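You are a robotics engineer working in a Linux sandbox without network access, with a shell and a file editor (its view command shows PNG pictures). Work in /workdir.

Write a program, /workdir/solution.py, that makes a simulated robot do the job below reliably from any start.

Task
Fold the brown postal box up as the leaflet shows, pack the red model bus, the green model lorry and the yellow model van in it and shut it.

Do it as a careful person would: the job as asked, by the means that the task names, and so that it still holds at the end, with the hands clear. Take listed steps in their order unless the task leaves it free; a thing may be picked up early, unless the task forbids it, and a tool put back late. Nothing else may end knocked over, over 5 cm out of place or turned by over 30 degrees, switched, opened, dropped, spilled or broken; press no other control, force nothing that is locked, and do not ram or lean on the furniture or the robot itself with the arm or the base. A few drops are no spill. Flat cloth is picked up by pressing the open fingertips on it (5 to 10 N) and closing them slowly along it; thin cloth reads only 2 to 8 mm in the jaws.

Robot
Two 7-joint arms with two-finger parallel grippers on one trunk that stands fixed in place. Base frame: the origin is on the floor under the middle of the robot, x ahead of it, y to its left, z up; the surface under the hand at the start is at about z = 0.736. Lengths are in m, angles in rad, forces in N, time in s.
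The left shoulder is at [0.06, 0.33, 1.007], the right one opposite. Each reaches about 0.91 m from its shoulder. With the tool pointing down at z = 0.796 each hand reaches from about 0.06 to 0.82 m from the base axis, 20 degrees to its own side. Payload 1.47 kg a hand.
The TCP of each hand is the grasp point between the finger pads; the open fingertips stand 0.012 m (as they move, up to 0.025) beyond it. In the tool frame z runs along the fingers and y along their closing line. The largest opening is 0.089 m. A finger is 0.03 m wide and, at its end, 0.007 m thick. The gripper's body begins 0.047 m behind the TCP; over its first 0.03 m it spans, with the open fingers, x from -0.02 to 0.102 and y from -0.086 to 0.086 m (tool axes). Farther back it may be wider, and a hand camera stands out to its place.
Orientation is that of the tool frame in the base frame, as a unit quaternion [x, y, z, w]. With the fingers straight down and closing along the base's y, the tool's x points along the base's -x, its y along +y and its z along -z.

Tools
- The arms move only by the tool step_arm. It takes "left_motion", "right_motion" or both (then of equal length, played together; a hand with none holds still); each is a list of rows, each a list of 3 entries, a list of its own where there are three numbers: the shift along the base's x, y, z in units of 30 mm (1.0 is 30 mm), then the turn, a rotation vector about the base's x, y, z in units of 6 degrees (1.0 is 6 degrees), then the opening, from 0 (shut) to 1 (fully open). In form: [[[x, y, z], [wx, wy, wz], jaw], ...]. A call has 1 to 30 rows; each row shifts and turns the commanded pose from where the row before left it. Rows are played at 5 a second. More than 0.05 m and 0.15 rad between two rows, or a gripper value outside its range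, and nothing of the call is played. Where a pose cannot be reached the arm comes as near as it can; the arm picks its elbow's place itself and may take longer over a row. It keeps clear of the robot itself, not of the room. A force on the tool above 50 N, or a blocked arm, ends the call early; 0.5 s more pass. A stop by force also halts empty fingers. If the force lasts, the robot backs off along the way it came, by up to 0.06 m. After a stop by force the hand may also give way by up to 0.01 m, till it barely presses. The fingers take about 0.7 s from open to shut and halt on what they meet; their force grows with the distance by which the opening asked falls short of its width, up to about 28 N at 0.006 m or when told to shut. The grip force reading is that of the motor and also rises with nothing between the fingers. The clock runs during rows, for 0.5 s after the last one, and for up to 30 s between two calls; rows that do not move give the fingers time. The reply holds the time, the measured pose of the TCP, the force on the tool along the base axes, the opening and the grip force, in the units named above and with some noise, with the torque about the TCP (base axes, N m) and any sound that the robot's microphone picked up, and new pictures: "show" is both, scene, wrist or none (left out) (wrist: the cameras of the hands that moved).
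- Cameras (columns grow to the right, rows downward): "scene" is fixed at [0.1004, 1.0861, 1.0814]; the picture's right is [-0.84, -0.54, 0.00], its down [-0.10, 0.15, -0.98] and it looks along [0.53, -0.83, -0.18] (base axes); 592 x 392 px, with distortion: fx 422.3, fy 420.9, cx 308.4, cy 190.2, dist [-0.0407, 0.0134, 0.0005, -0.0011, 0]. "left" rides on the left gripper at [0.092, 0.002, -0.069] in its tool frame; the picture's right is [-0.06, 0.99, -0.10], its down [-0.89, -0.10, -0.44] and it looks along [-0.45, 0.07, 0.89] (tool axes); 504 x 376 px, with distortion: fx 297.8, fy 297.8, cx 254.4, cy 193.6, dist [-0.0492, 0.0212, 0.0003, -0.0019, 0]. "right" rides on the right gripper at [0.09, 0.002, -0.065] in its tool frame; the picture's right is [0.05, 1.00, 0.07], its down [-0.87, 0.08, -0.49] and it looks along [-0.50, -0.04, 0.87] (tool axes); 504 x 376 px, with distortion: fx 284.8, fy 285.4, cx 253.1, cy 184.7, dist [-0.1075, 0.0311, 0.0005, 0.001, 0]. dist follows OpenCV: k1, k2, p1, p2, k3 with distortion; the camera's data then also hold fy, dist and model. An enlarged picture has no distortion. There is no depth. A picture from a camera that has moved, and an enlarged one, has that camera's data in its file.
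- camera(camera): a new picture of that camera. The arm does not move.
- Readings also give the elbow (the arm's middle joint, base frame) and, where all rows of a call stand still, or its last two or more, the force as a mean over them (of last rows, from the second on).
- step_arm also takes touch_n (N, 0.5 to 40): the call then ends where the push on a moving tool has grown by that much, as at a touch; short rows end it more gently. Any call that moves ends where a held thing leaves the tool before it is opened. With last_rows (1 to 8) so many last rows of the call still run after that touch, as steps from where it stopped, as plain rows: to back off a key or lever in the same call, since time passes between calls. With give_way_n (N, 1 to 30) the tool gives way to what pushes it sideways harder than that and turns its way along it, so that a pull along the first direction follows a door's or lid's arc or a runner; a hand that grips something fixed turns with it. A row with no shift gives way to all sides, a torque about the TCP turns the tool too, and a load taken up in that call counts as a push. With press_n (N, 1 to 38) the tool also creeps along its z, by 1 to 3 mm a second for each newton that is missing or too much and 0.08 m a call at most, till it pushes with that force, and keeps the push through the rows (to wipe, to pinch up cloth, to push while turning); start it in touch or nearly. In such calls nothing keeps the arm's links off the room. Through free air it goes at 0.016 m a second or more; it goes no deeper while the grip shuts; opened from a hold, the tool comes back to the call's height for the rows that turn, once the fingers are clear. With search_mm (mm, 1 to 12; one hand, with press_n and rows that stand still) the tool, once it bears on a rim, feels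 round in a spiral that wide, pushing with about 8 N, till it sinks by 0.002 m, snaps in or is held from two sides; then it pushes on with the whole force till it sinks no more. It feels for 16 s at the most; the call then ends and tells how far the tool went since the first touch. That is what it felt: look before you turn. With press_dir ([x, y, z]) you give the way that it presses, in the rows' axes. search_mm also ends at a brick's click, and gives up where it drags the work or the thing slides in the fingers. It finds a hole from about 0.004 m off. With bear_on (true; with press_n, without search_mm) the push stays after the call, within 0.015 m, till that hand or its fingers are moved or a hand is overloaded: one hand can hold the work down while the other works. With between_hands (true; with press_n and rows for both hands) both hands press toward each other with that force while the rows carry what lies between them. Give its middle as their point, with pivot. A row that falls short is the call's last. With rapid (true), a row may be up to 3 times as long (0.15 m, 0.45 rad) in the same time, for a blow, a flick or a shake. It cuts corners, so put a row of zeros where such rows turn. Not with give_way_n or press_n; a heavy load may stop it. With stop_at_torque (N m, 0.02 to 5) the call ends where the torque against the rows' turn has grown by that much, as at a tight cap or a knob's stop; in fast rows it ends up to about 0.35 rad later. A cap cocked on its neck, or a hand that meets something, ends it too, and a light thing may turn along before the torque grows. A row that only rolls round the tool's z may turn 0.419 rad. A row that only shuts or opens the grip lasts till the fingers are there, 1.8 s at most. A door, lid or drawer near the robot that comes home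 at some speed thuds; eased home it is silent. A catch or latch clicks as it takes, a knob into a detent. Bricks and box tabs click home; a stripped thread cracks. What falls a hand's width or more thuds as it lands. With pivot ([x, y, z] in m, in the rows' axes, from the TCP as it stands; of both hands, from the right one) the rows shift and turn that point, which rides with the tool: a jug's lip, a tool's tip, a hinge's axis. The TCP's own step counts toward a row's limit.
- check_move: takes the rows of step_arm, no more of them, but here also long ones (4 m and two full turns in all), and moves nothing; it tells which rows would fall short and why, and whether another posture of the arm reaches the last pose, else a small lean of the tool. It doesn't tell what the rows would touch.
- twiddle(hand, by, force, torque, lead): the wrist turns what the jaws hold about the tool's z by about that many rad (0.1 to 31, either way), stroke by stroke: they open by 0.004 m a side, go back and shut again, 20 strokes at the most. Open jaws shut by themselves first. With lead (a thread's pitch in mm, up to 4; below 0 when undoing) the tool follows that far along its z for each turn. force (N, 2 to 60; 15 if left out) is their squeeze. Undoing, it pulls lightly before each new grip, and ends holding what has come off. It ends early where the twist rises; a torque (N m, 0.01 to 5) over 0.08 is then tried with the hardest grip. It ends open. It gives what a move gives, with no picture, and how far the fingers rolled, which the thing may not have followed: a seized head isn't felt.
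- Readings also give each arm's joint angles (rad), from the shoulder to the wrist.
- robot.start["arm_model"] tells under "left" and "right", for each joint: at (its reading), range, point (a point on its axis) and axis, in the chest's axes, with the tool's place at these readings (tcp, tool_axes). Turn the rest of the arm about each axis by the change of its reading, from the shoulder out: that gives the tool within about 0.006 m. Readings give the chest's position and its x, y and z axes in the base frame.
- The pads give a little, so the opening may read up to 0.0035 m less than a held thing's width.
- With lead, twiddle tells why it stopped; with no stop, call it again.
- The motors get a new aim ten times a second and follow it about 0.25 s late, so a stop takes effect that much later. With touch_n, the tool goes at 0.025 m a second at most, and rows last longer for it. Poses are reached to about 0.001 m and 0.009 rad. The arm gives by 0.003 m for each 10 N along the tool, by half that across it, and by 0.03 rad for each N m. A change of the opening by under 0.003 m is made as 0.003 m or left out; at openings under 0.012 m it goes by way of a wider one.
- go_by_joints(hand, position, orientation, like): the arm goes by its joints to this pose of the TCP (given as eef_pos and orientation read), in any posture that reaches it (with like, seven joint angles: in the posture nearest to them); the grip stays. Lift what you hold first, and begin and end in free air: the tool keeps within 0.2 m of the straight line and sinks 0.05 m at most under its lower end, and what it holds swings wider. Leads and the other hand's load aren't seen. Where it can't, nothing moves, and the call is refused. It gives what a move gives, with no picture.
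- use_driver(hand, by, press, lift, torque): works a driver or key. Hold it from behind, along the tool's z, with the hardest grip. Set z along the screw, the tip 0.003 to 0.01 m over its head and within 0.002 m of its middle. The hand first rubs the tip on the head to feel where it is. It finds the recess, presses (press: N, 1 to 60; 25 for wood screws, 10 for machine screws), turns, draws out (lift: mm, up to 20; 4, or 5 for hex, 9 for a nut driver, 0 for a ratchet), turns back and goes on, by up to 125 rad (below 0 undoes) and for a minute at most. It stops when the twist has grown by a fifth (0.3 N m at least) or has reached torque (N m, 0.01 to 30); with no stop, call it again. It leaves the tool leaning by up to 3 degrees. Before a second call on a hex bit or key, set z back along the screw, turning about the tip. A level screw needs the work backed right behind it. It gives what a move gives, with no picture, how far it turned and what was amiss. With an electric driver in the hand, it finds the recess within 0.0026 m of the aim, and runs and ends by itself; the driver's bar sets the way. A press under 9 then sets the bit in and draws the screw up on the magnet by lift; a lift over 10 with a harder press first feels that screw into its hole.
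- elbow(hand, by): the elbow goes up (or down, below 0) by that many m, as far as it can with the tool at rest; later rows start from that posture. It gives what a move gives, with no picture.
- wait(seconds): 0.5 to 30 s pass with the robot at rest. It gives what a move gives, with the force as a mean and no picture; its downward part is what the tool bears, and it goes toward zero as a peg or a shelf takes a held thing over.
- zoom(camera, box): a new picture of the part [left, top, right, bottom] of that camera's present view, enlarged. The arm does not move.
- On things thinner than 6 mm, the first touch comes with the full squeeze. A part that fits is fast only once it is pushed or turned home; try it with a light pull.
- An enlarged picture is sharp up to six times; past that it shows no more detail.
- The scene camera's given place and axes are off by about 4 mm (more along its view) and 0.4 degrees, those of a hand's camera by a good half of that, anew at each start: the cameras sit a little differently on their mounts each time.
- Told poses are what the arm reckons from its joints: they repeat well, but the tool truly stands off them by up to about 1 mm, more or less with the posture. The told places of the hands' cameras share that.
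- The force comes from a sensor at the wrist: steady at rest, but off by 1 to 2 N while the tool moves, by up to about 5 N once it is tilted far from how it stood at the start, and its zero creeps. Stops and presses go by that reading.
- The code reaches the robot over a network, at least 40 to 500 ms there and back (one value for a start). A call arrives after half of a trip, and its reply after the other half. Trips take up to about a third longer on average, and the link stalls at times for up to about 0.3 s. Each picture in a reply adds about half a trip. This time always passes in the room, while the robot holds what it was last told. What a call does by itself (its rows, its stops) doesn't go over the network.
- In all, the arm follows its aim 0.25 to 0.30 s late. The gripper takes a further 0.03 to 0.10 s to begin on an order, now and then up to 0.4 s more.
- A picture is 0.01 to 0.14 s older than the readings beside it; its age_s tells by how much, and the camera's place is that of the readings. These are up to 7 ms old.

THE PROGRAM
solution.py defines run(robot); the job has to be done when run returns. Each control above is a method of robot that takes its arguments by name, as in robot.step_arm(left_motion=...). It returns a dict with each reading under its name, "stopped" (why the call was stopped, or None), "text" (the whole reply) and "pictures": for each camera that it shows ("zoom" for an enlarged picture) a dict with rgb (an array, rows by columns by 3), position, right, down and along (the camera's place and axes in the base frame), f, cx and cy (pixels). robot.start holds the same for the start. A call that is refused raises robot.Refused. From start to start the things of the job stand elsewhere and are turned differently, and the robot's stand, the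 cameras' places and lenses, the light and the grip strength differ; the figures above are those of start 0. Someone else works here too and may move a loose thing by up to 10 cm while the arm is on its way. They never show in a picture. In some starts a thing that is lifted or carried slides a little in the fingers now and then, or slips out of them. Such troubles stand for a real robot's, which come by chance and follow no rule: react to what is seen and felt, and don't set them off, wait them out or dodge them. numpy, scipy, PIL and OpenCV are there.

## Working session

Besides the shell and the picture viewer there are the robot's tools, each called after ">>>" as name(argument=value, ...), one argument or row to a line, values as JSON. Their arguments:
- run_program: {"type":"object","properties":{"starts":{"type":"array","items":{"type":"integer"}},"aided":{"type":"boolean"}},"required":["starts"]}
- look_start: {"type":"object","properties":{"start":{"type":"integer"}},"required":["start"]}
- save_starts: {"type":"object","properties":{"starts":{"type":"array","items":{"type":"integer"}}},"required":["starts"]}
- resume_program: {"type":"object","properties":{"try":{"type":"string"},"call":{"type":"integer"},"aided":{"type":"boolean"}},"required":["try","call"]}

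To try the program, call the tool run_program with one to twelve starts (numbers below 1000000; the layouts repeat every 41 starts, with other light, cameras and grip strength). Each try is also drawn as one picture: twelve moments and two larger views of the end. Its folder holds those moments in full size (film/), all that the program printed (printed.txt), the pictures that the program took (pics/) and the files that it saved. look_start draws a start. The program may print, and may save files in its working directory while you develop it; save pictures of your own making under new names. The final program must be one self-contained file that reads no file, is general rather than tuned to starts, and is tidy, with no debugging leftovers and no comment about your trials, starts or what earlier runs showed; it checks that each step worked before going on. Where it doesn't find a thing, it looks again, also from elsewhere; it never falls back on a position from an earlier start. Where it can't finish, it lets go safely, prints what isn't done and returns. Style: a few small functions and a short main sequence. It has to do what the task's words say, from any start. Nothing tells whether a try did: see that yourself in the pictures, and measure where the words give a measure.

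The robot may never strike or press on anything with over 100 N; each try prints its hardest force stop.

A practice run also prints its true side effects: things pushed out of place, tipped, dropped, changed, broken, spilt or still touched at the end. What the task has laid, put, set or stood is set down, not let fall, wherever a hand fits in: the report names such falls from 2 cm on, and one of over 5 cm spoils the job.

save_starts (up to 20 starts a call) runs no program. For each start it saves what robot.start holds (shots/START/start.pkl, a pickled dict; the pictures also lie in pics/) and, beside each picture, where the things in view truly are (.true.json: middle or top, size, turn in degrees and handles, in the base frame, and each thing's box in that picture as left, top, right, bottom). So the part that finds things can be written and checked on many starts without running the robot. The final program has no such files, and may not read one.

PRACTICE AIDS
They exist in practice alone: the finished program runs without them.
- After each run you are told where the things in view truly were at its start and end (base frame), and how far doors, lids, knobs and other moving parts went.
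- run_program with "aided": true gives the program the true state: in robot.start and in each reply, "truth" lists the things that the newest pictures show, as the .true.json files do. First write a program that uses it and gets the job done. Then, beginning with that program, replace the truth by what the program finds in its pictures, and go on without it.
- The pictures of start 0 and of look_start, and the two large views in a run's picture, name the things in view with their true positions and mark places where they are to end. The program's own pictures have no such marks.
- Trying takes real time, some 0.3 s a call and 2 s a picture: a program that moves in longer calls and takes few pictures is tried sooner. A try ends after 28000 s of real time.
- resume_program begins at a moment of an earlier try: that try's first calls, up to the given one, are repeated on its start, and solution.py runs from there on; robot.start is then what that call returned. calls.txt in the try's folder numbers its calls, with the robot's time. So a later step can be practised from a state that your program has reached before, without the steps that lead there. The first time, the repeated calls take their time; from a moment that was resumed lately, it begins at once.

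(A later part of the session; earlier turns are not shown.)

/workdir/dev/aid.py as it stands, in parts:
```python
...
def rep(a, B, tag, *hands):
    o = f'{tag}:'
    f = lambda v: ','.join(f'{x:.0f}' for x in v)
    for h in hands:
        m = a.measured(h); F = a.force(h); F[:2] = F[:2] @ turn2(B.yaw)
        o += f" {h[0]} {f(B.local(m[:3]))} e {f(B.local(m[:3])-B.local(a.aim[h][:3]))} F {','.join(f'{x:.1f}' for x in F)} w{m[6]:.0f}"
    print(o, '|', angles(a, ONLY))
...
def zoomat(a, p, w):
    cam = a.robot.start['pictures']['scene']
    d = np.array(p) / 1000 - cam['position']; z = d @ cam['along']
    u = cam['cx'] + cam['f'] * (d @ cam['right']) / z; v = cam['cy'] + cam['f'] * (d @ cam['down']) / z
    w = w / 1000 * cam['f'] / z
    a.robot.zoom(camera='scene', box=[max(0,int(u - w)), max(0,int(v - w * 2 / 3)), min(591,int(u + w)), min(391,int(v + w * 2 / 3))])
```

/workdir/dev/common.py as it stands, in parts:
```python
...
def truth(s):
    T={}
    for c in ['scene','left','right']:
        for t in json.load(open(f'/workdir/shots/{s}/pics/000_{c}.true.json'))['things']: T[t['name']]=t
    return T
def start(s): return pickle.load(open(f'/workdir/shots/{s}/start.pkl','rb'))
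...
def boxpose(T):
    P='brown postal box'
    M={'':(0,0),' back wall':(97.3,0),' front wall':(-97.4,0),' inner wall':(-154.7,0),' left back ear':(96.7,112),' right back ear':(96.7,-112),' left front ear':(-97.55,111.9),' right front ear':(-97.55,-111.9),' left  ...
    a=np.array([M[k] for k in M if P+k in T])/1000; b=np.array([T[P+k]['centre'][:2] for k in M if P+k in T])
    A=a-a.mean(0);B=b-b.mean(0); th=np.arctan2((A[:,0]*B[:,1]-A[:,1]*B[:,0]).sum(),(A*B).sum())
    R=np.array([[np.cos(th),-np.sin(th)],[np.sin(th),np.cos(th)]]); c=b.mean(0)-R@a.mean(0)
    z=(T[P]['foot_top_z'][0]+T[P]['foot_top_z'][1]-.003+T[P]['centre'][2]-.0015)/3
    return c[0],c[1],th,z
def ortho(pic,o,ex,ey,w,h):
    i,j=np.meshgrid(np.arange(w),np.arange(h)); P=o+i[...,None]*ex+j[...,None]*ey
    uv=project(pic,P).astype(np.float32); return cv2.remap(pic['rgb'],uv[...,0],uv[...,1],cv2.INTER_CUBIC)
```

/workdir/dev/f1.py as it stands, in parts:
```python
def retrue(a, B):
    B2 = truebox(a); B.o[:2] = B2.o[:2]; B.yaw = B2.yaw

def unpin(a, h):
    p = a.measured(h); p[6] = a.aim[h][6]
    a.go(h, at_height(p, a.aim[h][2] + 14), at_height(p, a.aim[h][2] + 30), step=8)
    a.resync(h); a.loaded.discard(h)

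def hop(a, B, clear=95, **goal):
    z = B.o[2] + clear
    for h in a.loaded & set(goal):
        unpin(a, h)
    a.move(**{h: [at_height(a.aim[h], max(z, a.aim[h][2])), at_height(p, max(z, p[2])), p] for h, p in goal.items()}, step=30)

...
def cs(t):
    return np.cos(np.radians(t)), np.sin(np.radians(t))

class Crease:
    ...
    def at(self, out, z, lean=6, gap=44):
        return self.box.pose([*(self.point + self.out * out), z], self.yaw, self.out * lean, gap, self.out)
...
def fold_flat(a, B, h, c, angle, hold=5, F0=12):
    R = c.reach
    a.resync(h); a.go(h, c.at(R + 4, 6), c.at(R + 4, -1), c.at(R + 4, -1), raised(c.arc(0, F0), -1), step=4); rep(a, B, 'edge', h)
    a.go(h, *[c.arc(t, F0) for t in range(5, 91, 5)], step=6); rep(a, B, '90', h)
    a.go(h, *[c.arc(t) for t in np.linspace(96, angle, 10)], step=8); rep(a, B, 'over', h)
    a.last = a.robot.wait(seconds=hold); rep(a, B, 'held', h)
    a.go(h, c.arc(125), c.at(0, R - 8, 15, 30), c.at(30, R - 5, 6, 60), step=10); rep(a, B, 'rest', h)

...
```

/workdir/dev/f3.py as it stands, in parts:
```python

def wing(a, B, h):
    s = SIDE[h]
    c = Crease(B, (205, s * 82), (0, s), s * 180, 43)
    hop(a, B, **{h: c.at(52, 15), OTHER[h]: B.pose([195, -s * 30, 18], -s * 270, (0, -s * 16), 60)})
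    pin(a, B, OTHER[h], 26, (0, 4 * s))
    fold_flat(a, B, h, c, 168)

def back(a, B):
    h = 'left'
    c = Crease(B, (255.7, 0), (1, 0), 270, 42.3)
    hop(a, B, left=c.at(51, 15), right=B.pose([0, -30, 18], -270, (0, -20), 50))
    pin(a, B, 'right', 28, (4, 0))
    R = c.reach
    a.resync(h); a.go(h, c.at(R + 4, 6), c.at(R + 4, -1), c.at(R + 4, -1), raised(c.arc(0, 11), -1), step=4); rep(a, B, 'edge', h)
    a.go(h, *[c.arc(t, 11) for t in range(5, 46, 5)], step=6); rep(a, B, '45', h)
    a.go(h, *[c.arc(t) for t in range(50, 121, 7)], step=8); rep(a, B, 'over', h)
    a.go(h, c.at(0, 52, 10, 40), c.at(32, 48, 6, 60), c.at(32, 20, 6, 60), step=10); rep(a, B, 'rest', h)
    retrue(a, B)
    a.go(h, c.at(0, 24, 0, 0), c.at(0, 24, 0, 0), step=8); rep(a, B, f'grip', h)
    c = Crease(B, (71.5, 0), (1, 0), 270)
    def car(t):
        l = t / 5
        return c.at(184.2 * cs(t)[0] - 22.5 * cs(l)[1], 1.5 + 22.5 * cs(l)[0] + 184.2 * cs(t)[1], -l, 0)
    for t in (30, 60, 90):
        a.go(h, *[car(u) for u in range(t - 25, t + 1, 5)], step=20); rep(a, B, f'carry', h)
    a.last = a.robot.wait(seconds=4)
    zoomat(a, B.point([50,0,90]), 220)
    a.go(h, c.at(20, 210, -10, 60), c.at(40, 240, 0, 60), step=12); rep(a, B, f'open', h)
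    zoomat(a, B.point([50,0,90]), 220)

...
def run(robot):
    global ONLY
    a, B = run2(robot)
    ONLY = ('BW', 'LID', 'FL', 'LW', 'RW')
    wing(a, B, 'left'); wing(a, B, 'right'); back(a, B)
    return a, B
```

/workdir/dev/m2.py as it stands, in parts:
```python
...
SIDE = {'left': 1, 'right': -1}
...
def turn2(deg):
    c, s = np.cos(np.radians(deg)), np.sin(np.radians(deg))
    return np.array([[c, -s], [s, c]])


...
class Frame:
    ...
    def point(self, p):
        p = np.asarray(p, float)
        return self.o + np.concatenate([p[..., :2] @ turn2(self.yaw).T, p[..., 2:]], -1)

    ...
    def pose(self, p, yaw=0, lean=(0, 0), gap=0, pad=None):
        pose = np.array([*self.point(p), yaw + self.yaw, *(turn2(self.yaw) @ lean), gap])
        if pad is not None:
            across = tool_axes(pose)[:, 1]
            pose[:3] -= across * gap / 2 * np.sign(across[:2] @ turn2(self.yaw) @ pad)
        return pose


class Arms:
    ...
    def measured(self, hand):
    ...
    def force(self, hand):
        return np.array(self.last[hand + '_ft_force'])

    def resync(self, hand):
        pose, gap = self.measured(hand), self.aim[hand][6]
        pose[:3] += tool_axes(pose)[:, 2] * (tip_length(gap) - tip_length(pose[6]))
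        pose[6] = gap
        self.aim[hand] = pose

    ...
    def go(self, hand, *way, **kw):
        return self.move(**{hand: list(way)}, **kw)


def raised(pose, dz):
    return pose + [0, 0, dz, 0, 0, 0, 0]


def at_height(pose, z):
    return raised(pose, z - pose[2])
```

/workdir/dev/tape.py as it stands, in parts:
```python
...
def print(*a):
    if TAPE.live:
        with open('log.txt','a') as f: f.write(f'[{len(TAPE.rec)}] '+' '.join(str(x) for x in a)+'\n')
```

>>> resume_program(
  try="028_start4",
  call=65,
  aided=true,
)

```text
start 4: the program ran to its end; ended at 282 s after 38 calls; force stops 0; side effects: flat box is still touched; flat box right back ear is still touched; picture: runs/029_start4/film.png
truly, at the start (base frame, m): brown postal box middle [0.47, 0.114, 0.745], turned -87.0 degrees; red model bus middle [0.377, -0.203, 0.763], turned 48.0 degrees; brown postal box inside top [0.471, 0.114, 0.747], turned -87.0 degrees; green model lorry middle [0.431, -0.237, 0.764], turned -119.0 degrees; yellow model van middle [0.509, -0.253, 0.763], turned -168.0 degrees; model board middle [0.449, -0.241, 0.748], turned 50.0 degrees; brown postal box front wall middle [0.373, 0.109, 0.745], turned to -0.0 degrees (shut 90.0, open 0.0); brown postal box wall top middle [0.344, 0.108, 0.745], turned to -0.0 degrees (shut 90.0, open 0.0); brown postal box inner wall middle [0.315, 0.107, 0.745], turned to -0.0 degrees (shut 90.0, open 0.0); brown postal box right front ear middle [0.377, -0.002, 0.745], turned to -0.0 degrees (shut 90.0, open 0.0); brown postal box right side middle [0.475, 0.002, 0.745], turned to -0.0 degrees (shut 90.0, open 0.0); brown postal box left front ear middle [0.367, 0.221, 0.745], turned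 to -0.0 degrees (shut 90.0, open 0.0); brown postal box left side middle [0.465, 0.226, 0.745], turned to -0.0 degrees (shut 90.0, open 0.0); brown postal box right back ear middle [0.571, 0.006, 0.745], turned to 0.0 degrees (shut 90.0, open 0.0); brown postal box back wall middle [0.567, 0.118, 0.745], turned to -0.0 degrees (shut 90.0, open 0.0); brown postal box left back ear middle [0.561, 0.23, 0.745], turned to 0.0 degrees (shut 90.0, open 0.0)
truly, at the end (base frame, m): brown postal box middle [0.474, 0.114, 0.745], turned -87.0 degrees; red model bus middle [0.377, -0.203, 0.763], turned 48.0 degrees; brown postal box inside top [0.476, 0.114, 0.747], turned -87.0 degrees; green model lorry middle [0.431, -0.237, 0.764], turned -119.0 degrees; yellow model van middle [0.509, -0.253, 0.763], turned -168.0 degrees; brown postal box right back ear middle [0.551, 0.06, 0.77], turned to 79.1 degrees (shut 90.0, open 0.0); brown postal box right side middle [0.479, 0.028, 0.771], turned to 91.6 degrees (shut 90.0, open 0.0); brown postal box back wall middle [0.571, 0.119, 0.745], turned to 0.0 degrees (shut 90.0, open 0.0); brown postal box right front ear middle [0.409, 0.054, 0.77], turned to 89.6 degrees (shut 90.0, open 0.0); brown postal box inner wall middle [0.41, 0.111, 0.772], turned to 93.6 degrees (shut 90.0, open 0.0); brown postal box left back ear middle [0.542, 0.176, 0.771], turned to 84.3 degrees (shut 90.0, open 0.0); brown postal box wall top middle [0.406, 0.11, 0.797], turned to 85.6 degrees (shut 90.0, open 0.0); brown postal box front wall middle [0.402, 0.11, 0.771], turned to 89.5 degrees (shut 90.0, open 0.0); brown postal box left side middle [0.47, 0.201, 0.771], turned to 89.1 degrees (shut 90.0, open 0.0); brown postal box left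 front ear middle [0.403, 0.168, 0.771], turned to 89.6 degrees (shut 90.0, open 0.0); brown postal box right lid wing middle [0.67, 0.044, 0.764], turned to 95.5 degrees (shut 90.0, open 0.0)
truly, parts that move: brown postal box front wall turns from 90 (shut) to 0 (open) degrees: -0 at the start, -0 to 90.6 on the way, 89.5 at the end; brown postal box wall top turns from 90 (shut) to 0 (open) degrees: -0 at the start, -1.8 to 86.7 on the way, 85.6 at the end; brown postal box inner wall turns from 90 (shut) to 0 (open) degrees: -0 at the start, -0 to 127.3 on the way, 93.6 at the end; brown postal box right front ear turns from 90 (shut) to 0 (open) degrees: -0 at the start, -0 to 90.1 on the way, 89.6 at the end; brown postal box right side turns from 90 (shut) to 0 (open) degrees: -0 at the start, -0 to 91.6 on the way, 91.6 at the end; brown postal box left front ear turns from 90 (shut) to 0 (open) degrees: -0 at the start, -0 to 90.1 on the way, 89.6 at the end; brown postal box left side turns from 90 (shut) to 0 (open) degrees: -0 at the start, -0 to 89.1 on the way, 89.1 at the end; brown postal box right back ear turns from 90 (shut) to 0 (open) degrees: 0 at the start, 0 to 83.4 on the way, 79.1 at the end
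```

```bash
cd /workdir && ./lg 2 2 0.8
```

```text
runs/029_start4
[69] pin: r 192,-32,6 e 7,1,11 F -3.2,-3.2,24.7 w63 |  box 473 114 3.0
[70] edge: l 207,100,3 e 2,7,2 F -1.7,7.2,4.8 w46 |  box 473 114 3.0
[71] 90: l 206,66,46 e 1,-1,0 F 0.1,0.1,-0.1 w34 |  box 473 114 3.0
[72] over: l 206,39,15 e 1,-0,0 F 0.0,0.0,0.1 w21 |  box 473 114 3.0
[73] held: l 206,39,15 e 1,0,0 F 0.0,0.0,0.3 w21 |  box 473 114 3.0
[74] rest: l 206,82,41 e 1,0,0 F -0.0,-0.3,-0.6 w60 |  box 473 114 3.0
[75]    ! stopped in row 4 (right hand): the held thing left the tool; the commanded pose is now the measured one
[80] pin: l 193,31,7 e 7,1,11 F -1.2,3.0,24.0 w63 |  box 473 114 2.6
[81] edge: r 206,-101,3 e 1,-7,2 F -3.8,-9.4,4.3 w46 |  box 473 114 2.6
[82] 90: r 206,-69,48 e 1,-3,3 F -0.7,-4.3,3.8 w34 | RW=79 box 473 114 2.9
[83] over: r 205,-39,17 e 0,-0,2 F 1.9,-0.8,2.3 w21 | RW=162 box 473 114 2.9
[84] held: r 205,-39,17 e -0,-0,2 F 2.1,-0.7,2.3 w21 | RW=162 box 473 114 2.9
[85] rest: r 205,-82,40 e -0,-0,-1 F 0.5,-0.5,0.0 w60 | RW=96 box 473 114 2.9
[86]    ! stopped in row 4 (left hand): the held thing left the tool; the commanded pose is now the measured one
[88]    ! left hand out of reach, approached as far as the arm can: row 14 (row 14: the arm is stretched; short by 0.009 m and 0.017 rad)
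[91] pin: r 32,-36,11 e 5,7,16 F -4.1,-0.2,27.3 w53 |  box 473 114 2.9
[92]    ! left hand out of reach, approached as far as the arm can: row 5 (row 5: the arm is stretched; short by 0.005 m and 0.0 rad)
[92] edge: l 264,6,80 e 0,0,0 F 0.2,-0.1,0.0 w44 | RW=96 box 474 114 2.9
[93]    ! left hand out of reach, approached as far as the arm can: row 4 (row 4: the arm is stretched; short by 0.006 m and 0.0 rad)
[93] 45: l 262,5,62 e 0,0,0 F -0.0,-0.1,0.0 w44 | RW=96 box 474 114 2.9
[94]    ! left hand out of reach, approached as far as the arm can: row 3 (row 3: the arm is stretched; short by 0.006 m and 0.017 rad)
[94] over: l 258,2,45 e 0,0,2 F 0.1,-0.0,0.1 w44 | RW=96 box 474 114 3.1
[95]    ! left hand out of reach, approached as far as the arm can: row 2 (row 2: the arm is stretched; short by 0.007 m and 0.035 rad)
[95] rest: l 250,2,48 e -0,-0,-4 F 0.3,0.2,-0.2 w34 | RW=96 box 474 114 3.1
[96] grip: l 256,0,24 e 0,0,-0 F 0.5,-0.1,-0.1 w0 | RW=96 box 474 114 3.1
[97] carry: l 229,-0,116 e 0,-0,0 F -0.0,-0.1,0.0 w0 |  box 474 114 3.1
[98] carry: l 160,-0,183 e 1,-0,-0 F 0.2,-0.1,-0.4 w0 | RW=96 box 474 114 3.1
[99] carry: l 65,-1,207 e 0,-1,-0 F 0.1,-0.2,0.3 w0 | RW=96 box 474 114 2.9
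[102] open: l 82,-1,240 e 1,-1,-0 F -0.0,-0.2,-0.2 w60 | RW=96 box 474 114 3.1
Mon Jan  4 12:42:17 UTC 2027
```

```bash
cd /workdir
python3 - <<'E'
import sys; sys.path.insert(0,'dev')
from common import *
from collections import Counter
C=Counter()
for s in range(40):
    T=truth(s); C.update(k for k in T if 'postal' not in k)
    x,y,th,z=boxpose(T); b=T.get('model board')
    print(s,f'{x:.2f} {y:.2f} {np.degrees(th):.0f}', '| b', b and (f"{b['centre'][0]:.2f} {b['centre'][1]:.2f} {b['yaw']:.0f}"), end=' ;; ' if s%3<2 else '\n')
print(C)
E
ls tmp dev
```

```text
0 0.60 0.17 2 | b 0.50 -0.16 -89 ;; 1 0.41 0.26 19 | b 0.45 0.00 -92 ;; 2 0.46 0.09 -39 | b None
3 0.43 0.31 121 | b 0.43 -0.04 129 ;; 4 0.47 0.11 3 | b 0.45 -0.24 50 ;; 5 0.41 0.10 43 | b 0.43 -0.19 -13
6 0.55 0.14 -21 | b 0.58 -0.11 -72 ;; 7 0.47 0.17 86 | b 0.49 -0.13 -74 ;; 8 0.41 0.16 7 | b None
9 0.46 0.14 98 | b 0.45 -0.14 -84 ;; 10 0.49 0.10 1 | b 0.49 -0.13 -108 ;; 11 0.58 0.03 136 | b 0.49 -0.25 24
12 0.57 0.15 -1 | b 0.61 -0.12 53 ;; 13 0.50 0.12 103 | b 0.42 -0.18 -43 ;; 14 0.47 0.15 -17 | b 0.51 -0.21 114
15 0.50 0.07 -5 | b 0.42 -0.16 -86 ;; 16 0.47 0.17 15 | b 0.50 -0.10 177 ;; 17 0.42 0.15 11 | b 0.47 -0.09 106
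18 0.52 0.19 -76 | b 0.44 -0.16 -140 ;; 19 0.40 0.24 96 | b 0.40 -0.03 -98 ;; 20 0.45 0.08 22 | b 0.58 -0.27 41
21 0.40 0.16 15 | b 0.41 -0.16 -7 ;; 22 0.40 0.20 99 | b 0.40 -0.14 -44 ;; 23 0.48 0.11 -37 | b 0.42 -0.25 121
24 0.57 0.15 3 | b 0.49 -0.15 90 ;; 25 0.47 0.11 4 | b 0.43 -0.26 0 ;; 26 0.47 0.10 112 | b 0.41 -0.18 55
27 0.50 0.29 -36 | b 0.39 -0.09 90 ;; 28 0.41 0.16 62 | b 0.43 -0.12 -110 ;; 29 0.44 0.22 1 | b 0.38 -0.09 -119
30 0.46 0.19 -32 | b 0.40 -0.12 2 ;; 31 0.39 0.22 86 | b 0.41 -0.11 -134 ;; 32 0.43 0.18 90 | b None
33 0.47 0.03 26 | b None ;; 34 0.53 0.05 134 | b None ;; 35 0.50 0.13 150 | b 0.35 -0.20 -46
36 0.59 0.15 125 | b None ;; 37 0.43 0.16 29 | b 0.41 -0.17 106 ;; 38 0.51 0.03 -33 | b 0.43 -0.24 146
39 0.50 -0.04 -51 | b 0.41 -0.28 64 ;; Counter({'red model bus': 40, 'yellow model van': 40, 'green model lorry': 39, 'model board': 34, 'light tent light switch': 13, 'props drawer': 1})
dev:
aid.py
common.py
e1.py
e2.py
e3.py
e4.py
e5.py
e6.py
e7.py
e8.py
f1.py
f2.py
f3.py
lib0.py
lib1.py
m.py
m2.py
tape.py

tmp:
a.png
b.png
mont.py
```

```bash
cd /workdir && cat > tmp/tops.py <<'E'
import sys; sys.path.insert(0,'dev')
from common import *
tiles=[]
for s in map(int,sys.argv[1:]):
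    T=truth(s); x,y,th,z=boxpose(T); S=start(s)
    r=.004; W,H=380,230
    o=np.array([1.05,0.85,z]); ex=np.array([0,-r,0]); ey=np.array([-r,0,0])
    img=np.zeros((H,W,3),np.uint8)
    for c in ('scene','right','left'):
        p={k:np.array(v) if isinstance(v,list) else v for k,v in S['pictures'][c].items()}
        a=ortho(p,o,ex,ey,W,H); m=a.sum(2)>0; img[m]=a[m]
    img=cv2.convertScaleAbs(img,alpha=1.4)
    for gx in (.2,.4,.6,.8,1.):
        for gy in np.arange(-.6,.81,.2): cv2.circle(img,(int((.85-gy)/r),int((1.05-gx)/r)),2 if abs(gy)<.01 else 1,(255,0,255),-1)
    cv2.putText(img,str(s),(5,20),0,.7,(255,255,0),2); tiles.append(img)
cv2.imwrite('tmp/a.png',np.vstack([np.hstack(tiles[i:i+4]) for i in range(0,len(tiles),4)])[:,:,::-1])
E
python3 tmp/tops.py 0 1 3 4 6 7 11 12 18 19 24 27 34 35 36 39
```

```text
(no output)
```

View /workdir/tmp/a.png

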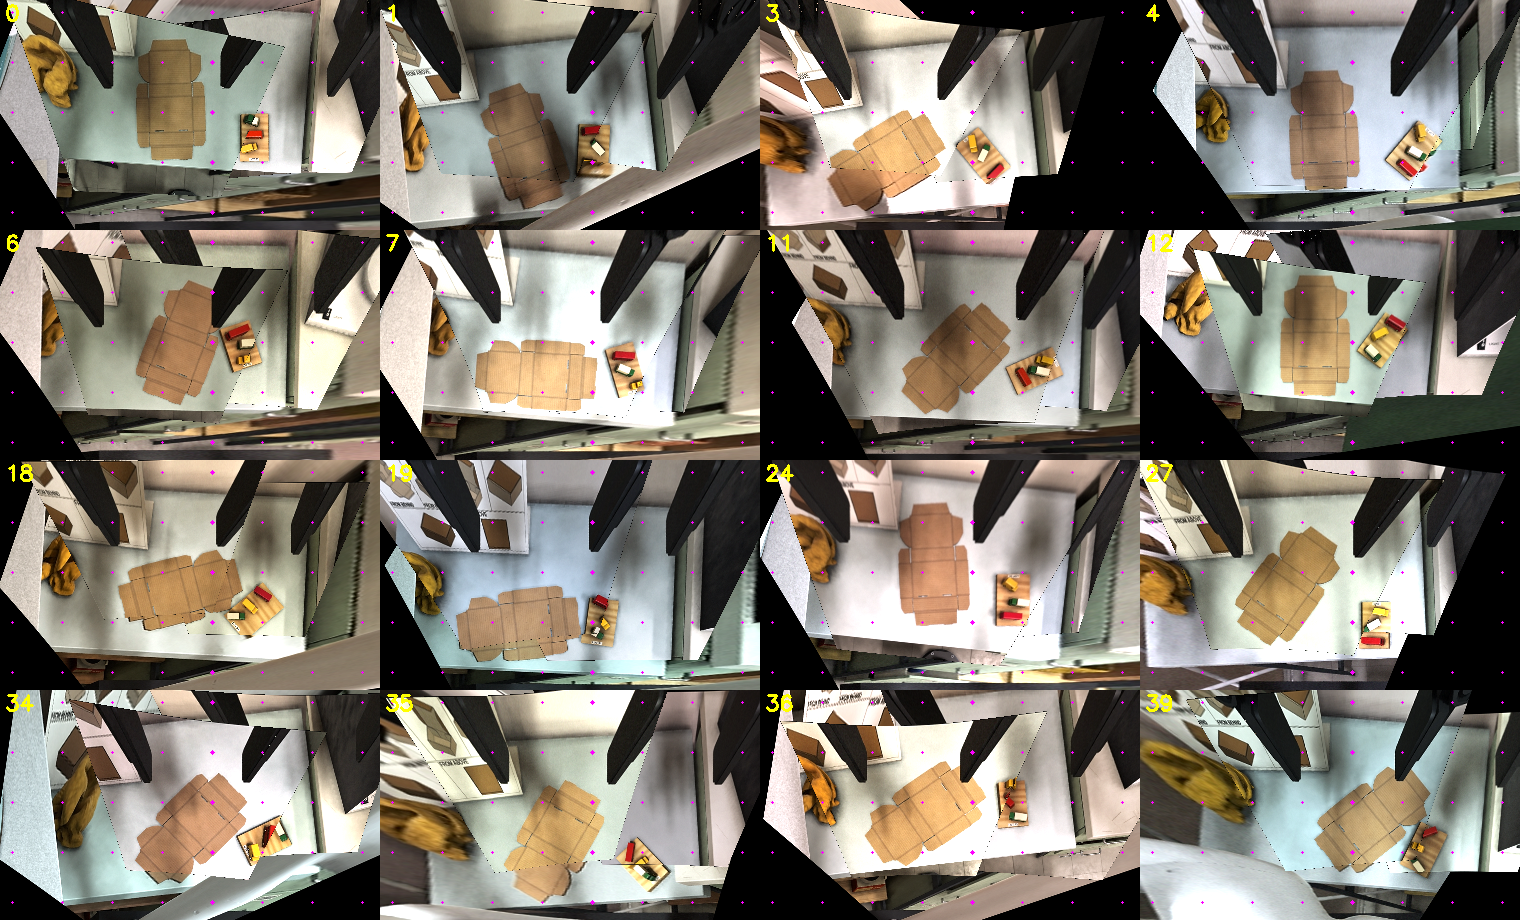

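```bash
cd /workdir
python3 - <<'E'
s=open('dev/f3.py').read()
s=s.replace("def wing(",'''def drag(a, B, h, local, shift):
    hop(a, B, **{h: B.pose([*local, 15], SIDE[h] * 270, (0, SIDE[h] * 10), 0)})
    p = at_height(a.aim[h], B.o[2] - 1); q = p.copy(); q[:2] += shift
    a.go(h, p, p, step=5); rep(a, B, 'drag', h)
    a.go(h, q, q, step=10); rep(a, B, 'drag', h)
    a.go(h, raised(q, 20), step=6); retrue(a, B); rep(a, B, 'dragged', h)

def fold2(a, B, h, c, angle, push=11):
    R = c.reach; out = turn2(B.yaw) @ c.out
    a.resync(h); a.go(h, c.at(R + 7, 6), c.at(R + 7, -1), c.at(R + 7, -1), c.at(R - 9, -1), step=4)
    depth = 9
    for k in range(3):
        rep(a, B, 'edge', h)
        F = a.force(h); load = F[:2] @ out - .4 * F[2]
        if load > push - 1.5: break
        depth += min(push - load, 5); a.go(h, c.at(R - depth, -1), step=3)
    m = a.measured(h)
    give = (m[:2] - a.aim[h][:2]) @ out + (m[6] - 44) / 2
    print('off', round(give - depth, 1), 'give', round(give, 1))
    def arc(t):
        k, s = cs(t)
        return c.at(give - depth + R * k + s - np.interp(t, [35, 70], [give, 8]) * k, 1 + (R - 2.5) * s - k, np.interp(t, [60, 150], [6, 28]), np.interp(t, [60, 130], [44, 20]))
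    a.go(h, *[arc(t) for t in range(5, 46, 5)], step=6); rep(a, B, '45', h)
    a.go(h, *[arc(t) for t in np.linspace(51, angle, int((angle - 45) / 7))], step=8); rep(a, B, 'over', h)

def wing(''').replace("    fold_flat(a, B, h, c, 168)","""    fold2(a, B, h, c, 168); a.last = a.robot.wait(seconds=5)
    a.go(h, c.arc(125), c.at(0, 35, 15, 30), c.at(30, 38, 6, 60), step=10); rep(a, B, 'rest', h)""")
i=s.index("    R = c.reach\n    a.resync(h); a.go(h, c.at(R + 4"); j=s.index("    a.go(h, c.at(0, 52")
s=s[:i]+"    fold2(a, B, h, c, 120, 10)\n"+s[j:]
s=s.replace("    wing(a, B, 'left');","    drag(a, B, 'right', (0, -10), (-70, 0))\n    wing(a, B, 'left');")
open('dev/f3.py','w').write(s)
E
./mk "m2 aid f1 f2 f3" 028 65
```

```text
028_start4
```

>>> resume_program(
  try="028_start4",
  call=65,
  aided=true,
)

```text
start 4: the program ran to its end; ended at 292 s after 44 calls; force stops 0; side effects: flat box is still touched; picture: runs/030_start4/film.png
truly, at the start (base frame, m): brown postal box middle [0.47, 0.114, 0.745], turned -87.0 degrees; red model bus middle [0.377, -0.203, 0.763], turned 48.0 degrees; brown postal box inside top [0.471, 0.114, 0.747], turned -87.0 degrees; green model lorry middle [0.431, -0.237, 0.764], turned -119.0 degrees; yellow model van middle [0.509, -0.253, 0.763], turned -168.0 degrees; model board middle [0.449, -0.241, 0.748], turned 50.0 degrees; brown postal box front wall middle [0.373, 0.109, 0.745], turned to -0.0 degrees (shut 90.0, open 0.0); brown postal box wall top middle [0.344, 0.108, 0.745], turned to -0.0 degrees (shut 90.0, open 0.0); brown postal box inner wall middle [0.315, 0.107, 0.745], turned to -0.0 degrees (shut 90.0, open 0.0); brown postal box right front ear middle [0.377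, -0.002, 0.745], turned to -0.0 degrees (shut 90.0, open 0.0); brown postal box right side middle [0.475, 0.002, 0.745], turned to -0.0 degrees (shut 90.0, open 0.0); brown postal box left front ear middle [0.367, 0.221, 0.745], turned to -0.0 degrees (shut 90.0, open 0.0); brown postal box left side middle [0.465, 0.226, 0.745], turned to -0.0 degrees (shut 90.0, open 0.0); brown postal box right back ear middle [0.571, 0.006, 0.745], turned to 0.0 degrees (shut 90.0, open 0.0); brown postal box back wall middle [0.567, 0.118, 0.745], turned to -0.0 degrees (shut 90.0, open 0.0); brown postal box left back ear middle [0.561, 0.23, 0.745], turned to 0.0 degrees (shut 90.0, open 0.0)
truly, at the end (base frame, m): brown postal box middle [0.413, 0.12, 0.745], turned -85.0 degrees; red model bus middle [0.377, -0.203, 0.763], turned 48.0 degrees; brown postal box inside top [0.415, 0.12, 0.747], turned -85.0 degrees; green model lorry middle [0.431, -0.237, 0.764], turned -119.0 degrees; brown postal box right side middle [0.42, 0.033, 0.771], turned to 89.0 degrees (shut 90.0, open 0.0); brown postal box right back ear middle [0.489, 0.067, 0.771], turned to 83.4 degrees (shut 90.0, open 0.0); brown postal box inner wall middle [0.349, 0.114, 0.772], turned to 93.6 degrees (shut 90.0, open 0.0); brown postal box front wall middle [0.341, 0.113, 0.771], turned to 89.4 degrees (shut 90.0, open 0.0); brown postal box wall top middle [0.345, 0.114, 0.797], turned to 85.6 degrees (shut 90.0, open 0.0); brown postal box back wall middle [0.507, 0.128, 0.757], turned to 27.5 degrees (shut 90.0, open 0.0); brown postal box left front ear middle [0.34, 0.171, 0.771], turned to 89.6 degrees (shut 90.0, open 0.0); brown postal box left back ear middle [0.479, 0.184, 0.771], turned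 to 84.5 degrees (shut 90.0, open 0.0); brown postal box left side middle [0.405, 0.206, 0.771], turned to 89.1 degrees (shut 90.0, open 0.0); brown postal box right lid wing middle [0.587, 0.054, 0.82], turned to 96.1 degrees (shut 90.0, open 0.0); brown postal box lid middle [0.587, 0.135, 0.802], turned to 2.0 degrees (shut 90.0, open 0.0); brown postal box left lid wing middle [0.574, 0.213, 0.82], turned to 98.1 degrees (shut 90.0, open 0.0)
truly, parts that move: brown postal box front wall turns from 90 (shut) to 0 (open) degrees: -0 at the start, -0 to 89.4 on the way, 89.4 at the end; brown postal box wall top turns from 90 (shut) to 0 (open) degrees: -0 at the start, -0 to 85.6 on the way, 85.6 at the end; brown postal box inner wall turns from 90 (shut) to 0 (open) degrees: -0 at the start, -0 to 93.6 on the way, 93.6 at the end; brown postal box right front ear turns from 90 (shut) to 0 (open) degrees: -0 at the start, -0 to -0 on the way, -0 at the end; brown postal box right side turns from 90 (shut) to 0 (open) degrees: -0 at the start, -0 to 89.1 on the way, 89 at the end; brown postal box left front ear turns from 90 (shut) to 0 (open) degrees: -0 at the start, -0 to 89.6 on the way, 89.6 at the end; brown postal box left side turns from 90 (shut) to 0 (open) degrees: -0 at the start, -0 to 89.1 on the way, 89.1 at the end; brown postal box right back ear turns from 90 (shut) to 0 (open) degrees: 0 at the start, 0 to 88.4 on the way, 83.4 at the end
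```

```bash
cd /workdir && ./lg 2 2 0.8
```

```text
runs/030_start4
[67] drag: r 2,-10,5 e 2,0,6 F -2.1,-3.2,10.6 w0 |  box 474 116 2.9
[68] drag: r -63,-6,6 e 7,1,7 F 4.0,-1.8,9.1 w0 |  box 419 118 2.0
[69] dragged: r -13,-14,19 e 1,-1,-0 F 0.3,-0.6,-0.5 w0 |  box 416 117 2.0
[73] pin: r 194,-30,7 e 7,2,11 F -2.6,-3.6,24.3 w63 |  box 416 118 2.0
[74] edge: l 206,101,3 e 1,7,2 F -2.0,8.4,4.2 w46 |  box 416 118 2.0
[75] edge: l 206,100,3 e 1,11,2 F -3.9,12.7,5.0 w47 |  box 416 118 2.0
[75] off -1.3 give 12.0
[76] 45: l 206,89,32 e 1,7,1 F 0.5,8.1,2.2 w46 | LW=43 box 416 118 2.0
[77] over: l 205,37,17 e 0,-1,2 F 1.0,0.3,3.1 w20 | LW=166 box 416 118 2.0
[79] rest: l 206,83,41 e 1,1,0 F 0.2,-0.5,-0.3 w60 | LW=98 box 416 118 2.0
[80]    ! stopped in row 4 (right hand): the held thing left the tool; the commanded pose is now the measured one
[85] pin: l 194,30,7 e 7,1,11 F -2.2,3.0,25.5 w63 | LW=98 box 416 117 2.0
[86] edge: r 207,-102,3 e 2,-7,2 F -2.9,-10.6,5.8 w46 | LW=98 box 416 117 2.0
[87] edge: r 208,-101,3 e 3,-9,2 F -4.5,-13.7,7.0 w46 | LW=98 box 416 117 2.0
[87] off -1.4 give 10.3
[88] 45: r 208,-91,30 e 3,-8,-1 F -0.5,-9.5,2.6 w46 | LW=98 RW=40 box 416 117 2.3
[89] over: r 206,-37,17 e 1,1,2 F 1.1,-0.8,2.6 w19 | LW=98 RW=167 box 416 117 2.3
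[91] rest: r 206,-82,41 e 1,-0,0 F 0.4,-0.0,0.0 w60 | LW=98 RW=99 box 416 117 2.3
[92]    ! stopped in row 4 (left hand): the held thing left the tool; the commanded pose is now the measured one
[97] pin: r -1,-30,8 e 2,6,13 F -2.9,0.1,28.1 w53 |  box 416 117 2.2
[98] edge: l 274,2,4 e 7,2,3 F 14.0,-0.1,0.0 w46 | FL=1 LW=98 RW=99 box 416 117 2.8
[98] off -0.9 give 8.1
[99] 45: l 262,3,33 e 4,3,3 F 6.9,1.4,1.9 w45 | FL=45 LW=98 RW=99 box 416 117 2.8
[100] over: l 228,0,42 e -0,0,2 F 0.5,0.4,3.1 w24 | FL=112 LW=98 RW=99 box 416 117 2.8
[101] rest: l 257,0,24 e -1,0,1 F -0.0,-0.5,-0.1 w60 | FL=56 LW=98 RW=99 box 416 117 2.8
[102] grip: l 255,-1,24 e -1,-1,0 F 2.1,-2.7,0.4 w3 | FL=90 LW=98 RW=99 box 416 117 2.8
[103] carry: l 227,-1,115 e -1,-1,-1 F 1.5,-2.9,-1.0 w3 | BW=21 LID=13 FL=63 LW=98 RW=99 box 416 118 2.8
[104] carry: l 158,-0,182 e -1,-0,-1 F 0.4,-2.5,-1.0 w3 | BW=52 LID=12 FL=39 box 416 118 2.9
[105] carry: l 71,4,208 e 7,4,1 F 16.8,1.1,-4.8 w4 | BW=74 LID=15 FL=23 box 414 120 4.5 tilt 1
[108] open: l 81,1,239 e -1,1,-1 F 0.1,0.1,-0.4 w60 | BW=28 LID=2 RW=96 box 413 120 5.1
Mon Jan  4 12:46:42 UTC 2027
```

```bash
cd /workdir && python3 - <<'E'
s=open('dev/f3.py').read()
s=s.replace("right=B.pose([0, -30, 18], -270, (0, -20), 50))","right=B.pose([-30, -5, 18], 0, (-8, -10), 0))")
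open('dev/f3.py','w').write(s)
E
cat > dev/f4.py <<'E'

def pack(a, B):
    h = 'right'
    hop(a, B, left=B.pose([100, 200, 240], 270))
    for name, spot, yaw in (('red model bus', (44, 0), 90), ('green model lorry', (-14, 30), 0), ('yellow model van', (-14, -30), 0)):
        t = [t for t in a.robot.start['truth'] if t['name'] == name][0]
        M = Frame(t['centre'][0] * 1000, t['centre'][1] * 1000, t['foot_top_z'][0] * 1000, (t['yaw'] + 150) % 180 - 150)
        hop(a, B, 90, right=M.pose([0, 0, 8], gap=46))
        a.go(h, M.pose([0, 0, 6], gap=20), M.pose([0, 0, 6], gap=20), step=6); rep(a, B, 'grip', h)
        hop(a, B, 90, right=B.pose([*spot, 16], -yaw, gap=20)); rep(a, B, 'above', h)
        a.go(h, B.pose([*spot, 2], -yaw, gap=20), step=2, touch_n=3); rep(a, B, 'down', h)
        p = a.aim[h].copy(); p[6] = 38
        a.go(h, p, p, raised(p, 40), step=8)

def shut(a, B):
    h = 'left'
    c = Crease(B, (71.5, 10), (1, 0), 270)
    up = lambda t: c.at(184.2 * cs(t)[0] + 1.5, 184.2 * cs(t)[1] - 24, 0, 84)
    def lid(l, r, lean=0, gap=84):
        k, s = cs(l)
        return c.at(1.5 * k - r * s, 52.6 + r * k + 1.5 * s, -lean, gap)
    hop(a, B, 190, left=up(22)); rep(a, B, 'behind', h)
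    hop(a, B, right=B.pose([-68, -62, 68], -180, (-5, -25), 0))
    a.go('right', raised(a.aim['right'], -12), step=5)
    a.go('right', *[a.aim['right']] * 3, press_n=15, bear_on=True, press_dir=[0, 0, -1]); rep(a, B, 'pin', 'right')
    a.loaded.add('right'); retrue(a, B)
    a.go(h, *[up(t) for t in range(25, 56, 5)], step=18); rep(a, B, 'up', h)
    a.go(h, *[up(t) for t in range(60, 91, 5)], step=18); rep(a, B, 'up', h)
    a.go(h, *[lid(l, 108) for l in range(8, 41, 8)], step=16); rep(a, B, 'lid', h)
    zoomat(a, B.point([0,0,90]), 160)
    unpin(a, 'right'); rep(a, B, 'unpinned', h)
    a.go('right', B.pose([-60, -170, 95], -180, (0, -20)), step=25)
    a.go(h, lid(48, 102), lid(56, 95), lid(62, 90, -6), step=8); rep(a, B, 'lid', h)
    a.go('right', B.pose([130, -150, 80], -180, (20, -10)), B.pose([125, 10, 50], -180, (20, -10)), step=25)
    a.go('right', B.pose([91, 10, 36], -180, (20, -10)), step=8); rep(a, B, 'backed', 'right')
    for l, lean, g in ((62, -6, 68), (62, 6, 62), (62, 17, 49), (68, 22, 49), (75, 29, 49)):
        a.go(h, lid(l, 90, lean, g), step=5); rep(a, B, f'tuck {l} {g}', h)
    zoomat(a, B.point([0,0,60]), 130)
    a.go(h, lid(77, 90, 10, 75), step=6); rep(a, B, 'let go', h)
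    a.go(h, lid(84, 90, -10, 60), lid(90, 90, -10, 40), step=5); rep(a, B, 'down', h)
    a.last = a.robot.wait(seconds=5)
    hop(a, B, left=B.pose([0, 150, 150], 270), right=B.pose([100, -150, 150], -180)); rep(a, B, 'free')
    a.last = a.robot.wait(seconds=10); rep(a, B, 'later')
    zoomat(a, B.point([0,0,40]), 130)

run3 = run
def run(robot):
    a, B = run3(robot)
    pack(a, B); shut(a, B)
    return a, B
E
./mk "m2 aid f1 f2 f3 f4" 030 91
```

```text
030_start4
```

>>> resume_program(
  try="030_start4",
  call=91,
  aided=true,
)

```text
start 4: the program ran to its end; ended at 414 s after 61 calls; force stops 3, the hardest at 82 N; side effects: flat box lid is still touched; flat box flap is still touched; model lorry does not stay where it was left; picture: runs/031_start4/film.png
truly, at the start (base frame, m): brown postal box middle [0.47, 0.114, 0.745], turned -87.0 degrees; red model bus middle [0.377, -0.203, 0.763], turned 48.0 degrees; brown postal box inside top [0.471, 0.114, 0.747], turned -87.0 degrees; green model lorry middle [0.431, -0.237, 0.764], turned -119.0 degrees; yellow model van middle [0.509, -0.253, 0.763], turned -168.0 degrees; model board middle [0.449, -0.241, 0.748], turned 50.0 degrees; brown postal box front wall middle [0.373, 0.109, 0.745], turned to -0.0 degrees (shut 90.0, open 0.0); brown postal box wall top middle [0.344, 0.108, 0.745], turned to -0.0 degrees (shut 90.0, open 0.0); brown postal box inner wall middle [0.315, 0.107, 0.745], turned to -0.0 degrees (shut 90.0, open 0.0); brown postal box right front ear middle [0.377, -0.002, 0.745], turned to -0.0 degrees (shut 90.0, open 0.0); brown postal box right side middle [0.475, 0.002, 0.745], turned to -0.0 degrees (shut 90.0, open 0.0); brown postal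 box left front ear middle [0.367, 0.221, 0.745], turned to -0.0 degrees (shut 90.0, open 0.0); brown postal box left side middle [0.465, 0.226, 0.745], turned to -0.0 degrees (shut 90.0, open 0.0); brown postal box right back ear middle [0.571, 0.006, 0.745], turned to 0.0 degrees (shut 90.0, open 0.0); brown postal box back wall middle [0.567, 0.118, 0.745], turned to -0.0 degrees (shut 90.0, open 0.0); brown postal box left back ear middle [0.561, 0.23, 0.745], turned to 0.0 degrees (shut 90.0, open 0.0)
truly, at the end (base frame, m): brown postal box middle [0.287, 0.229, 0.749], turned -83.0 degrees; red model bus middle [0.297, 0.234, 0.77], turned 95.0 degrees; brown postal box inside top [0.287, 0.23, 0.751], turned -83.0 degrees; green model lorry middle [0.253, 0.257, 0.745], turned 8.0 degrees; yellow model van middle [0.256, 0.196, 0.743], turned -172.0 degrees; brown postal box lid middle [0.386, 0.246, 0.896], turned to 15.0 degrees (shut 90.0, open 0.0); brown postal box lid flap middle [0.383, 0.247, 0.951], turned to 130.0 degrees (shut 90.0, open 0.0); brown postal box left lid wing middle [0.359, 0.323, 0.901], turned to 98.0 degrees (shut 90.0, open 0.0); brown postal box right lid wing middle [0.379, 0.16, 0.906], turned to 82.0 degrees (shut 90.0, open 0.0); brown postal box back wall middle [0.359, 0.24, 0.809], turned to 29.3 degrees (shut 90.0, open 0.0); brown postal box left back ear middle [0.326, 0.295, 0.807], turned to 84.4 degrees (shut 90.0, open 0.0); brown postal box right back ear middle [0.34, 0.178, 0.811], turned to 83.6 degrees (shut 90.0, open 0.0); brown postal box left side middle [0.263, 0.315, 0.768], turned to 89.1 degrees (shut 90.0, open 0.0); brown postal box right side middle [0.283, 0.142, 0.773], turned to 88.6 degrees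 (shut 90.0, open 0.0); brown postal box wall top middle [0.202, 0.22, 0.757], turned to 80.5 degrees (shut 90.0, open 0.0); brown postal box inner wall middle [0.218, 0.221, 0.738], turned to 98.6 degrees (shut 90.0, open 0.0)
truly, parts that move: brown postal box front wall turns from 90 (shut) to 0 (open) degrees: -0 at the start, -0 to 89.5 on the way, 89.5 at the end; brown postal box wall top turns from 90 (shut) to 0 (open) degrees: -0 at the start, -0 to 85.6 on the way, 80.5 at the end; brown postal box inner wall turns from 90 (shut) to 0 (open) degrees: -0 at the start, -0 to 98.6 on the way, 98.6 at the end; brown postal box right front ear turns from 90 (shut) to 0 (open) degrees: -0 at the start, -0 to -0 on the way, -0 at the end; brown postal box right side turns from 90 (shut) to 0 (open) degrees: -0 at the start, -0 to 89.1 on the way, 88.6 at the end; brown postal box left front ear turns from 90 (shut) to 0 (open) degrees: -0 at the start, -0 to 89.6 on the way, 89.6 at the end; brown postal box left side turns from 90 (shut) to 0 (open) degrees: -0 at the start, -0 to 89.1 on the way, 89.1 at the end; brown postal box right back ear turns from 90 (shut) to 0 (open) degrees: 0 at the start, 0 to 90 on the way, 83.6 at the end
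```

```bash
cd /workdir && ./lg 4 2 0.8 | sed 's/LW=9. RW=9. //'
```

```text
runs/031_start4
[91] rest: r 206,-82,41 e 1,-0,0 F 0.4,-0.0,0.0 w60 | box 416 117 2.3
[92]    ! stopped in row 4 (left hand): the held thing left the tool; the commanded pose is now the measured one
[98] pin: r -30,-5,5 e 0,8,11 F -2.3,0.4,26.8 w0 | RW=99 box 416 117 2.4
[99] edge: l 274,2,4 e 7,2,3 F 13.3,-0.8,-0.2 w47 | FL=1 box 416 117 2.4
[99] off -1.0 give 8.0
[100] 45: l 262,2,33 e 4,2,2 F 6.7,0.7,2.0 w46 | FL=44 box 415 117 2.4
[101] over: l 229,2,42 e 1,2,2 F 1.2,1.7,3.4 w24 | FL=115 box 415 117 2.4
[102] rest: l 258,1,23 e -0,1,-0 F 0.2,-0.1,-0.2 w60 | FL=58 box 415 117 2.4
[103] grip: l 256,1,24 e -0,1,-0 F 0.4,-0.0,1.5 w3 | FL=90 box 416 117 2.4
[104] carry: l 228,0,115 e -1,0,-1 F 0.8,0.7,-1.4 w3 | LID=12 FL=62 box 416 117 2.4
[105] carry: l 159,0,182 e 0,0,-1 F 0.2,-0.3,-1.7 w3 | BW=52 LID=10 FL=39 box 416 117 2.4
[106] carry: l 65,1,206 e 0,1,-1 F 1.2,-0.7,-1.3 w3 | BW=84 LID=9 FL=16 box 416 117 2.5
[109] open: l 81,0,239 e -1,0,-1 F 0.3,-0.0,-0.4 w60 | BW=35 FL=47 box 416 117 2.4
[114] grip: r -52,-318,15 e 0,0,0 F 0.6,-0.5,-0.3 w25 | BW=35 FL=47 LW=98 box 416 117 2.6
[115] above: r 45,0,16 e 1,0,-0 F 0.6,-0.6,-0.8 w25 | BW=35 RW=99 box 416 117 2.6
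[116] down: r 45,0,9 e 0,-0,0 F 0.7,0.3,0.1 w25 | BW=35 RW=99 box 416 117 2.7
[119] grip: r 1,-355,15 e -0,-1,0 F 0.5,-0.0,0.0 w25 | BW=35 FL=47 box 416 117 2.7
[120] above: r -14,30,15 e 0,0,-1 F 0.3,-0.4,-1.1 w25 | BW=35 LW=98 box 416 117 2.7
[121] down: r -14,30,9 e -0,-0,0 F 0.9,-0.0,-0.1 w25 | BW=35 LW=98 box 416 118 2.7
[124] grip: r 78,-374,15 e 0,0,0 F -0.1,-0.5,2.4 w25 | BW=35 FL=47 box 416 118 2.6
[125] above: r -14,-29,15 e -0,1,-1 F 0.3,-0.3,-0.6 w25 | BW=35 RW=99 box 416 118 2.7
[126] down: r -14,-30,9 e 0,-0,0 F 0.6,-0.5,0.1 w25 | BW=35 RW=99 box 416 118 2.7
[128] behind: l 201,10,45 e -0,-0,0 F 1.2,-0.6,0.6 w84 | BW=21 LID=-2 FL=59 box 394 114 3.6
[131] pin: r -69,-61,37 e -1,1,-19 F 0.7,-0.1,-0.5 w0 | BW=21 LID=-2 FL=54 box 393 114 3.4
[132] up: l 137,10,127 e -0,-0,0 F 1.2,-0.8,0.2 w84 | BW=44 LID=1 FL=48 box 369 112 4.2
[133] up: l 30,9,160 e -1,-1,0 F 1.1,-0.2,-0.1 w84 | BW=76 LID=6 FL=48 box 363 111 4.3
[134] lid: l -37,9,140 e 2,-1,4 F 4.8,0.7,5.1 w85 | BW=90 LID=16 FL=48 LW=98 RW=105 box 353 107 9.2
[136] unpinned: l -38,9,139 e 1,-1,2 F 3.3,-0.5,3.2 w84 | BW=90 LID=12 FL=57 LW=98 RW=108 box 346 103 12.0
[138] lid: l -48,8,108 e 1,-2,8 F -3.5,2.6,12.1 w87 | BW=78 LID=46 FL=66 LW=98 RW=81 box 342 101 13.0
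[140] backed: r 92,11,36 e 1,1,0 F 1.3,-0.3,-0.6 w0 | BW=75 LID=49 FL=65 LW=98 RW=81 box 342 101 12.3
[141] tuck 62 68: l -35,8,112 e 6,-2,12 F 3.3,3.5,15.7 w75 | BW=77 LID=38 FL=83 LW=98 RW=81 box 340 98 13.3
[142] tuck 62 62: l -35,7,103 e 4,-3,10 F 3.8,0.3,11.7 w67 | BW=75 LID=44 FL=94 LW=98 RW=81 box 339 98 13.0
[143] tuck 62 49: l -29,8,97 e 2,-2,8 F 2.7,0.8,12.0 w57 | BW=71 LID=51 FL=104 LW=98 RW=81 box 337 98 12.5
[144] tuck 68 49: l -30,8,94 e 4,-2,16 F 5.7,8.6,29.9 w55 | BW=72 LID=53 FL=106 LW=98 RW=79 box 337 98 12.5
[145]    ! stopped in row 3 (left hand): the force on the tool passed its limit at 82 N (the readings are from after the stop); the commanded pose is now the measured one
[145] tuck 75 49: l -30,7,96 e -0,-0,0 F 1.1,-0.4,5.0 w52 | BW=72 LID=53 FL=108 LW=98 RW=79 box 334 97 12.4
[147]    ! stopped in row 7 (left hand): the force on the tool passed its limit at 55 N (the readings are from after the stop); the commanded pose is now the measured one
[147] let go: l -45,6,97 e -0,-0,0 F 0.3,0.1,3.6 w75 | BW=72 LID=53 FL=78 LW=98 RW=78 box 335 97 12.3
[148]    ! stopped in row 9 (left hand): the force on the tool passed its limit at 53 N (the readings are from after the stop); the commanded pose is now the measured one
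[148] down: l -18,6,97 e 0,0,5 F 2.5,0.4,5.0 w68 | BW=41 LID=69 FL=93 LW=98 RW=82 box 322 92 13.3
[150] free: | BW=29 LID=15 FL=131 LW=98 RW=82 box 283 229 7.8 tilt 32
[151] later: | BW=29 LID=15 FL=130 LW=98 RW=82 box 284 229 7.2 tilt 32
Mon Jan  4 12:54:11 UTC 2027
```

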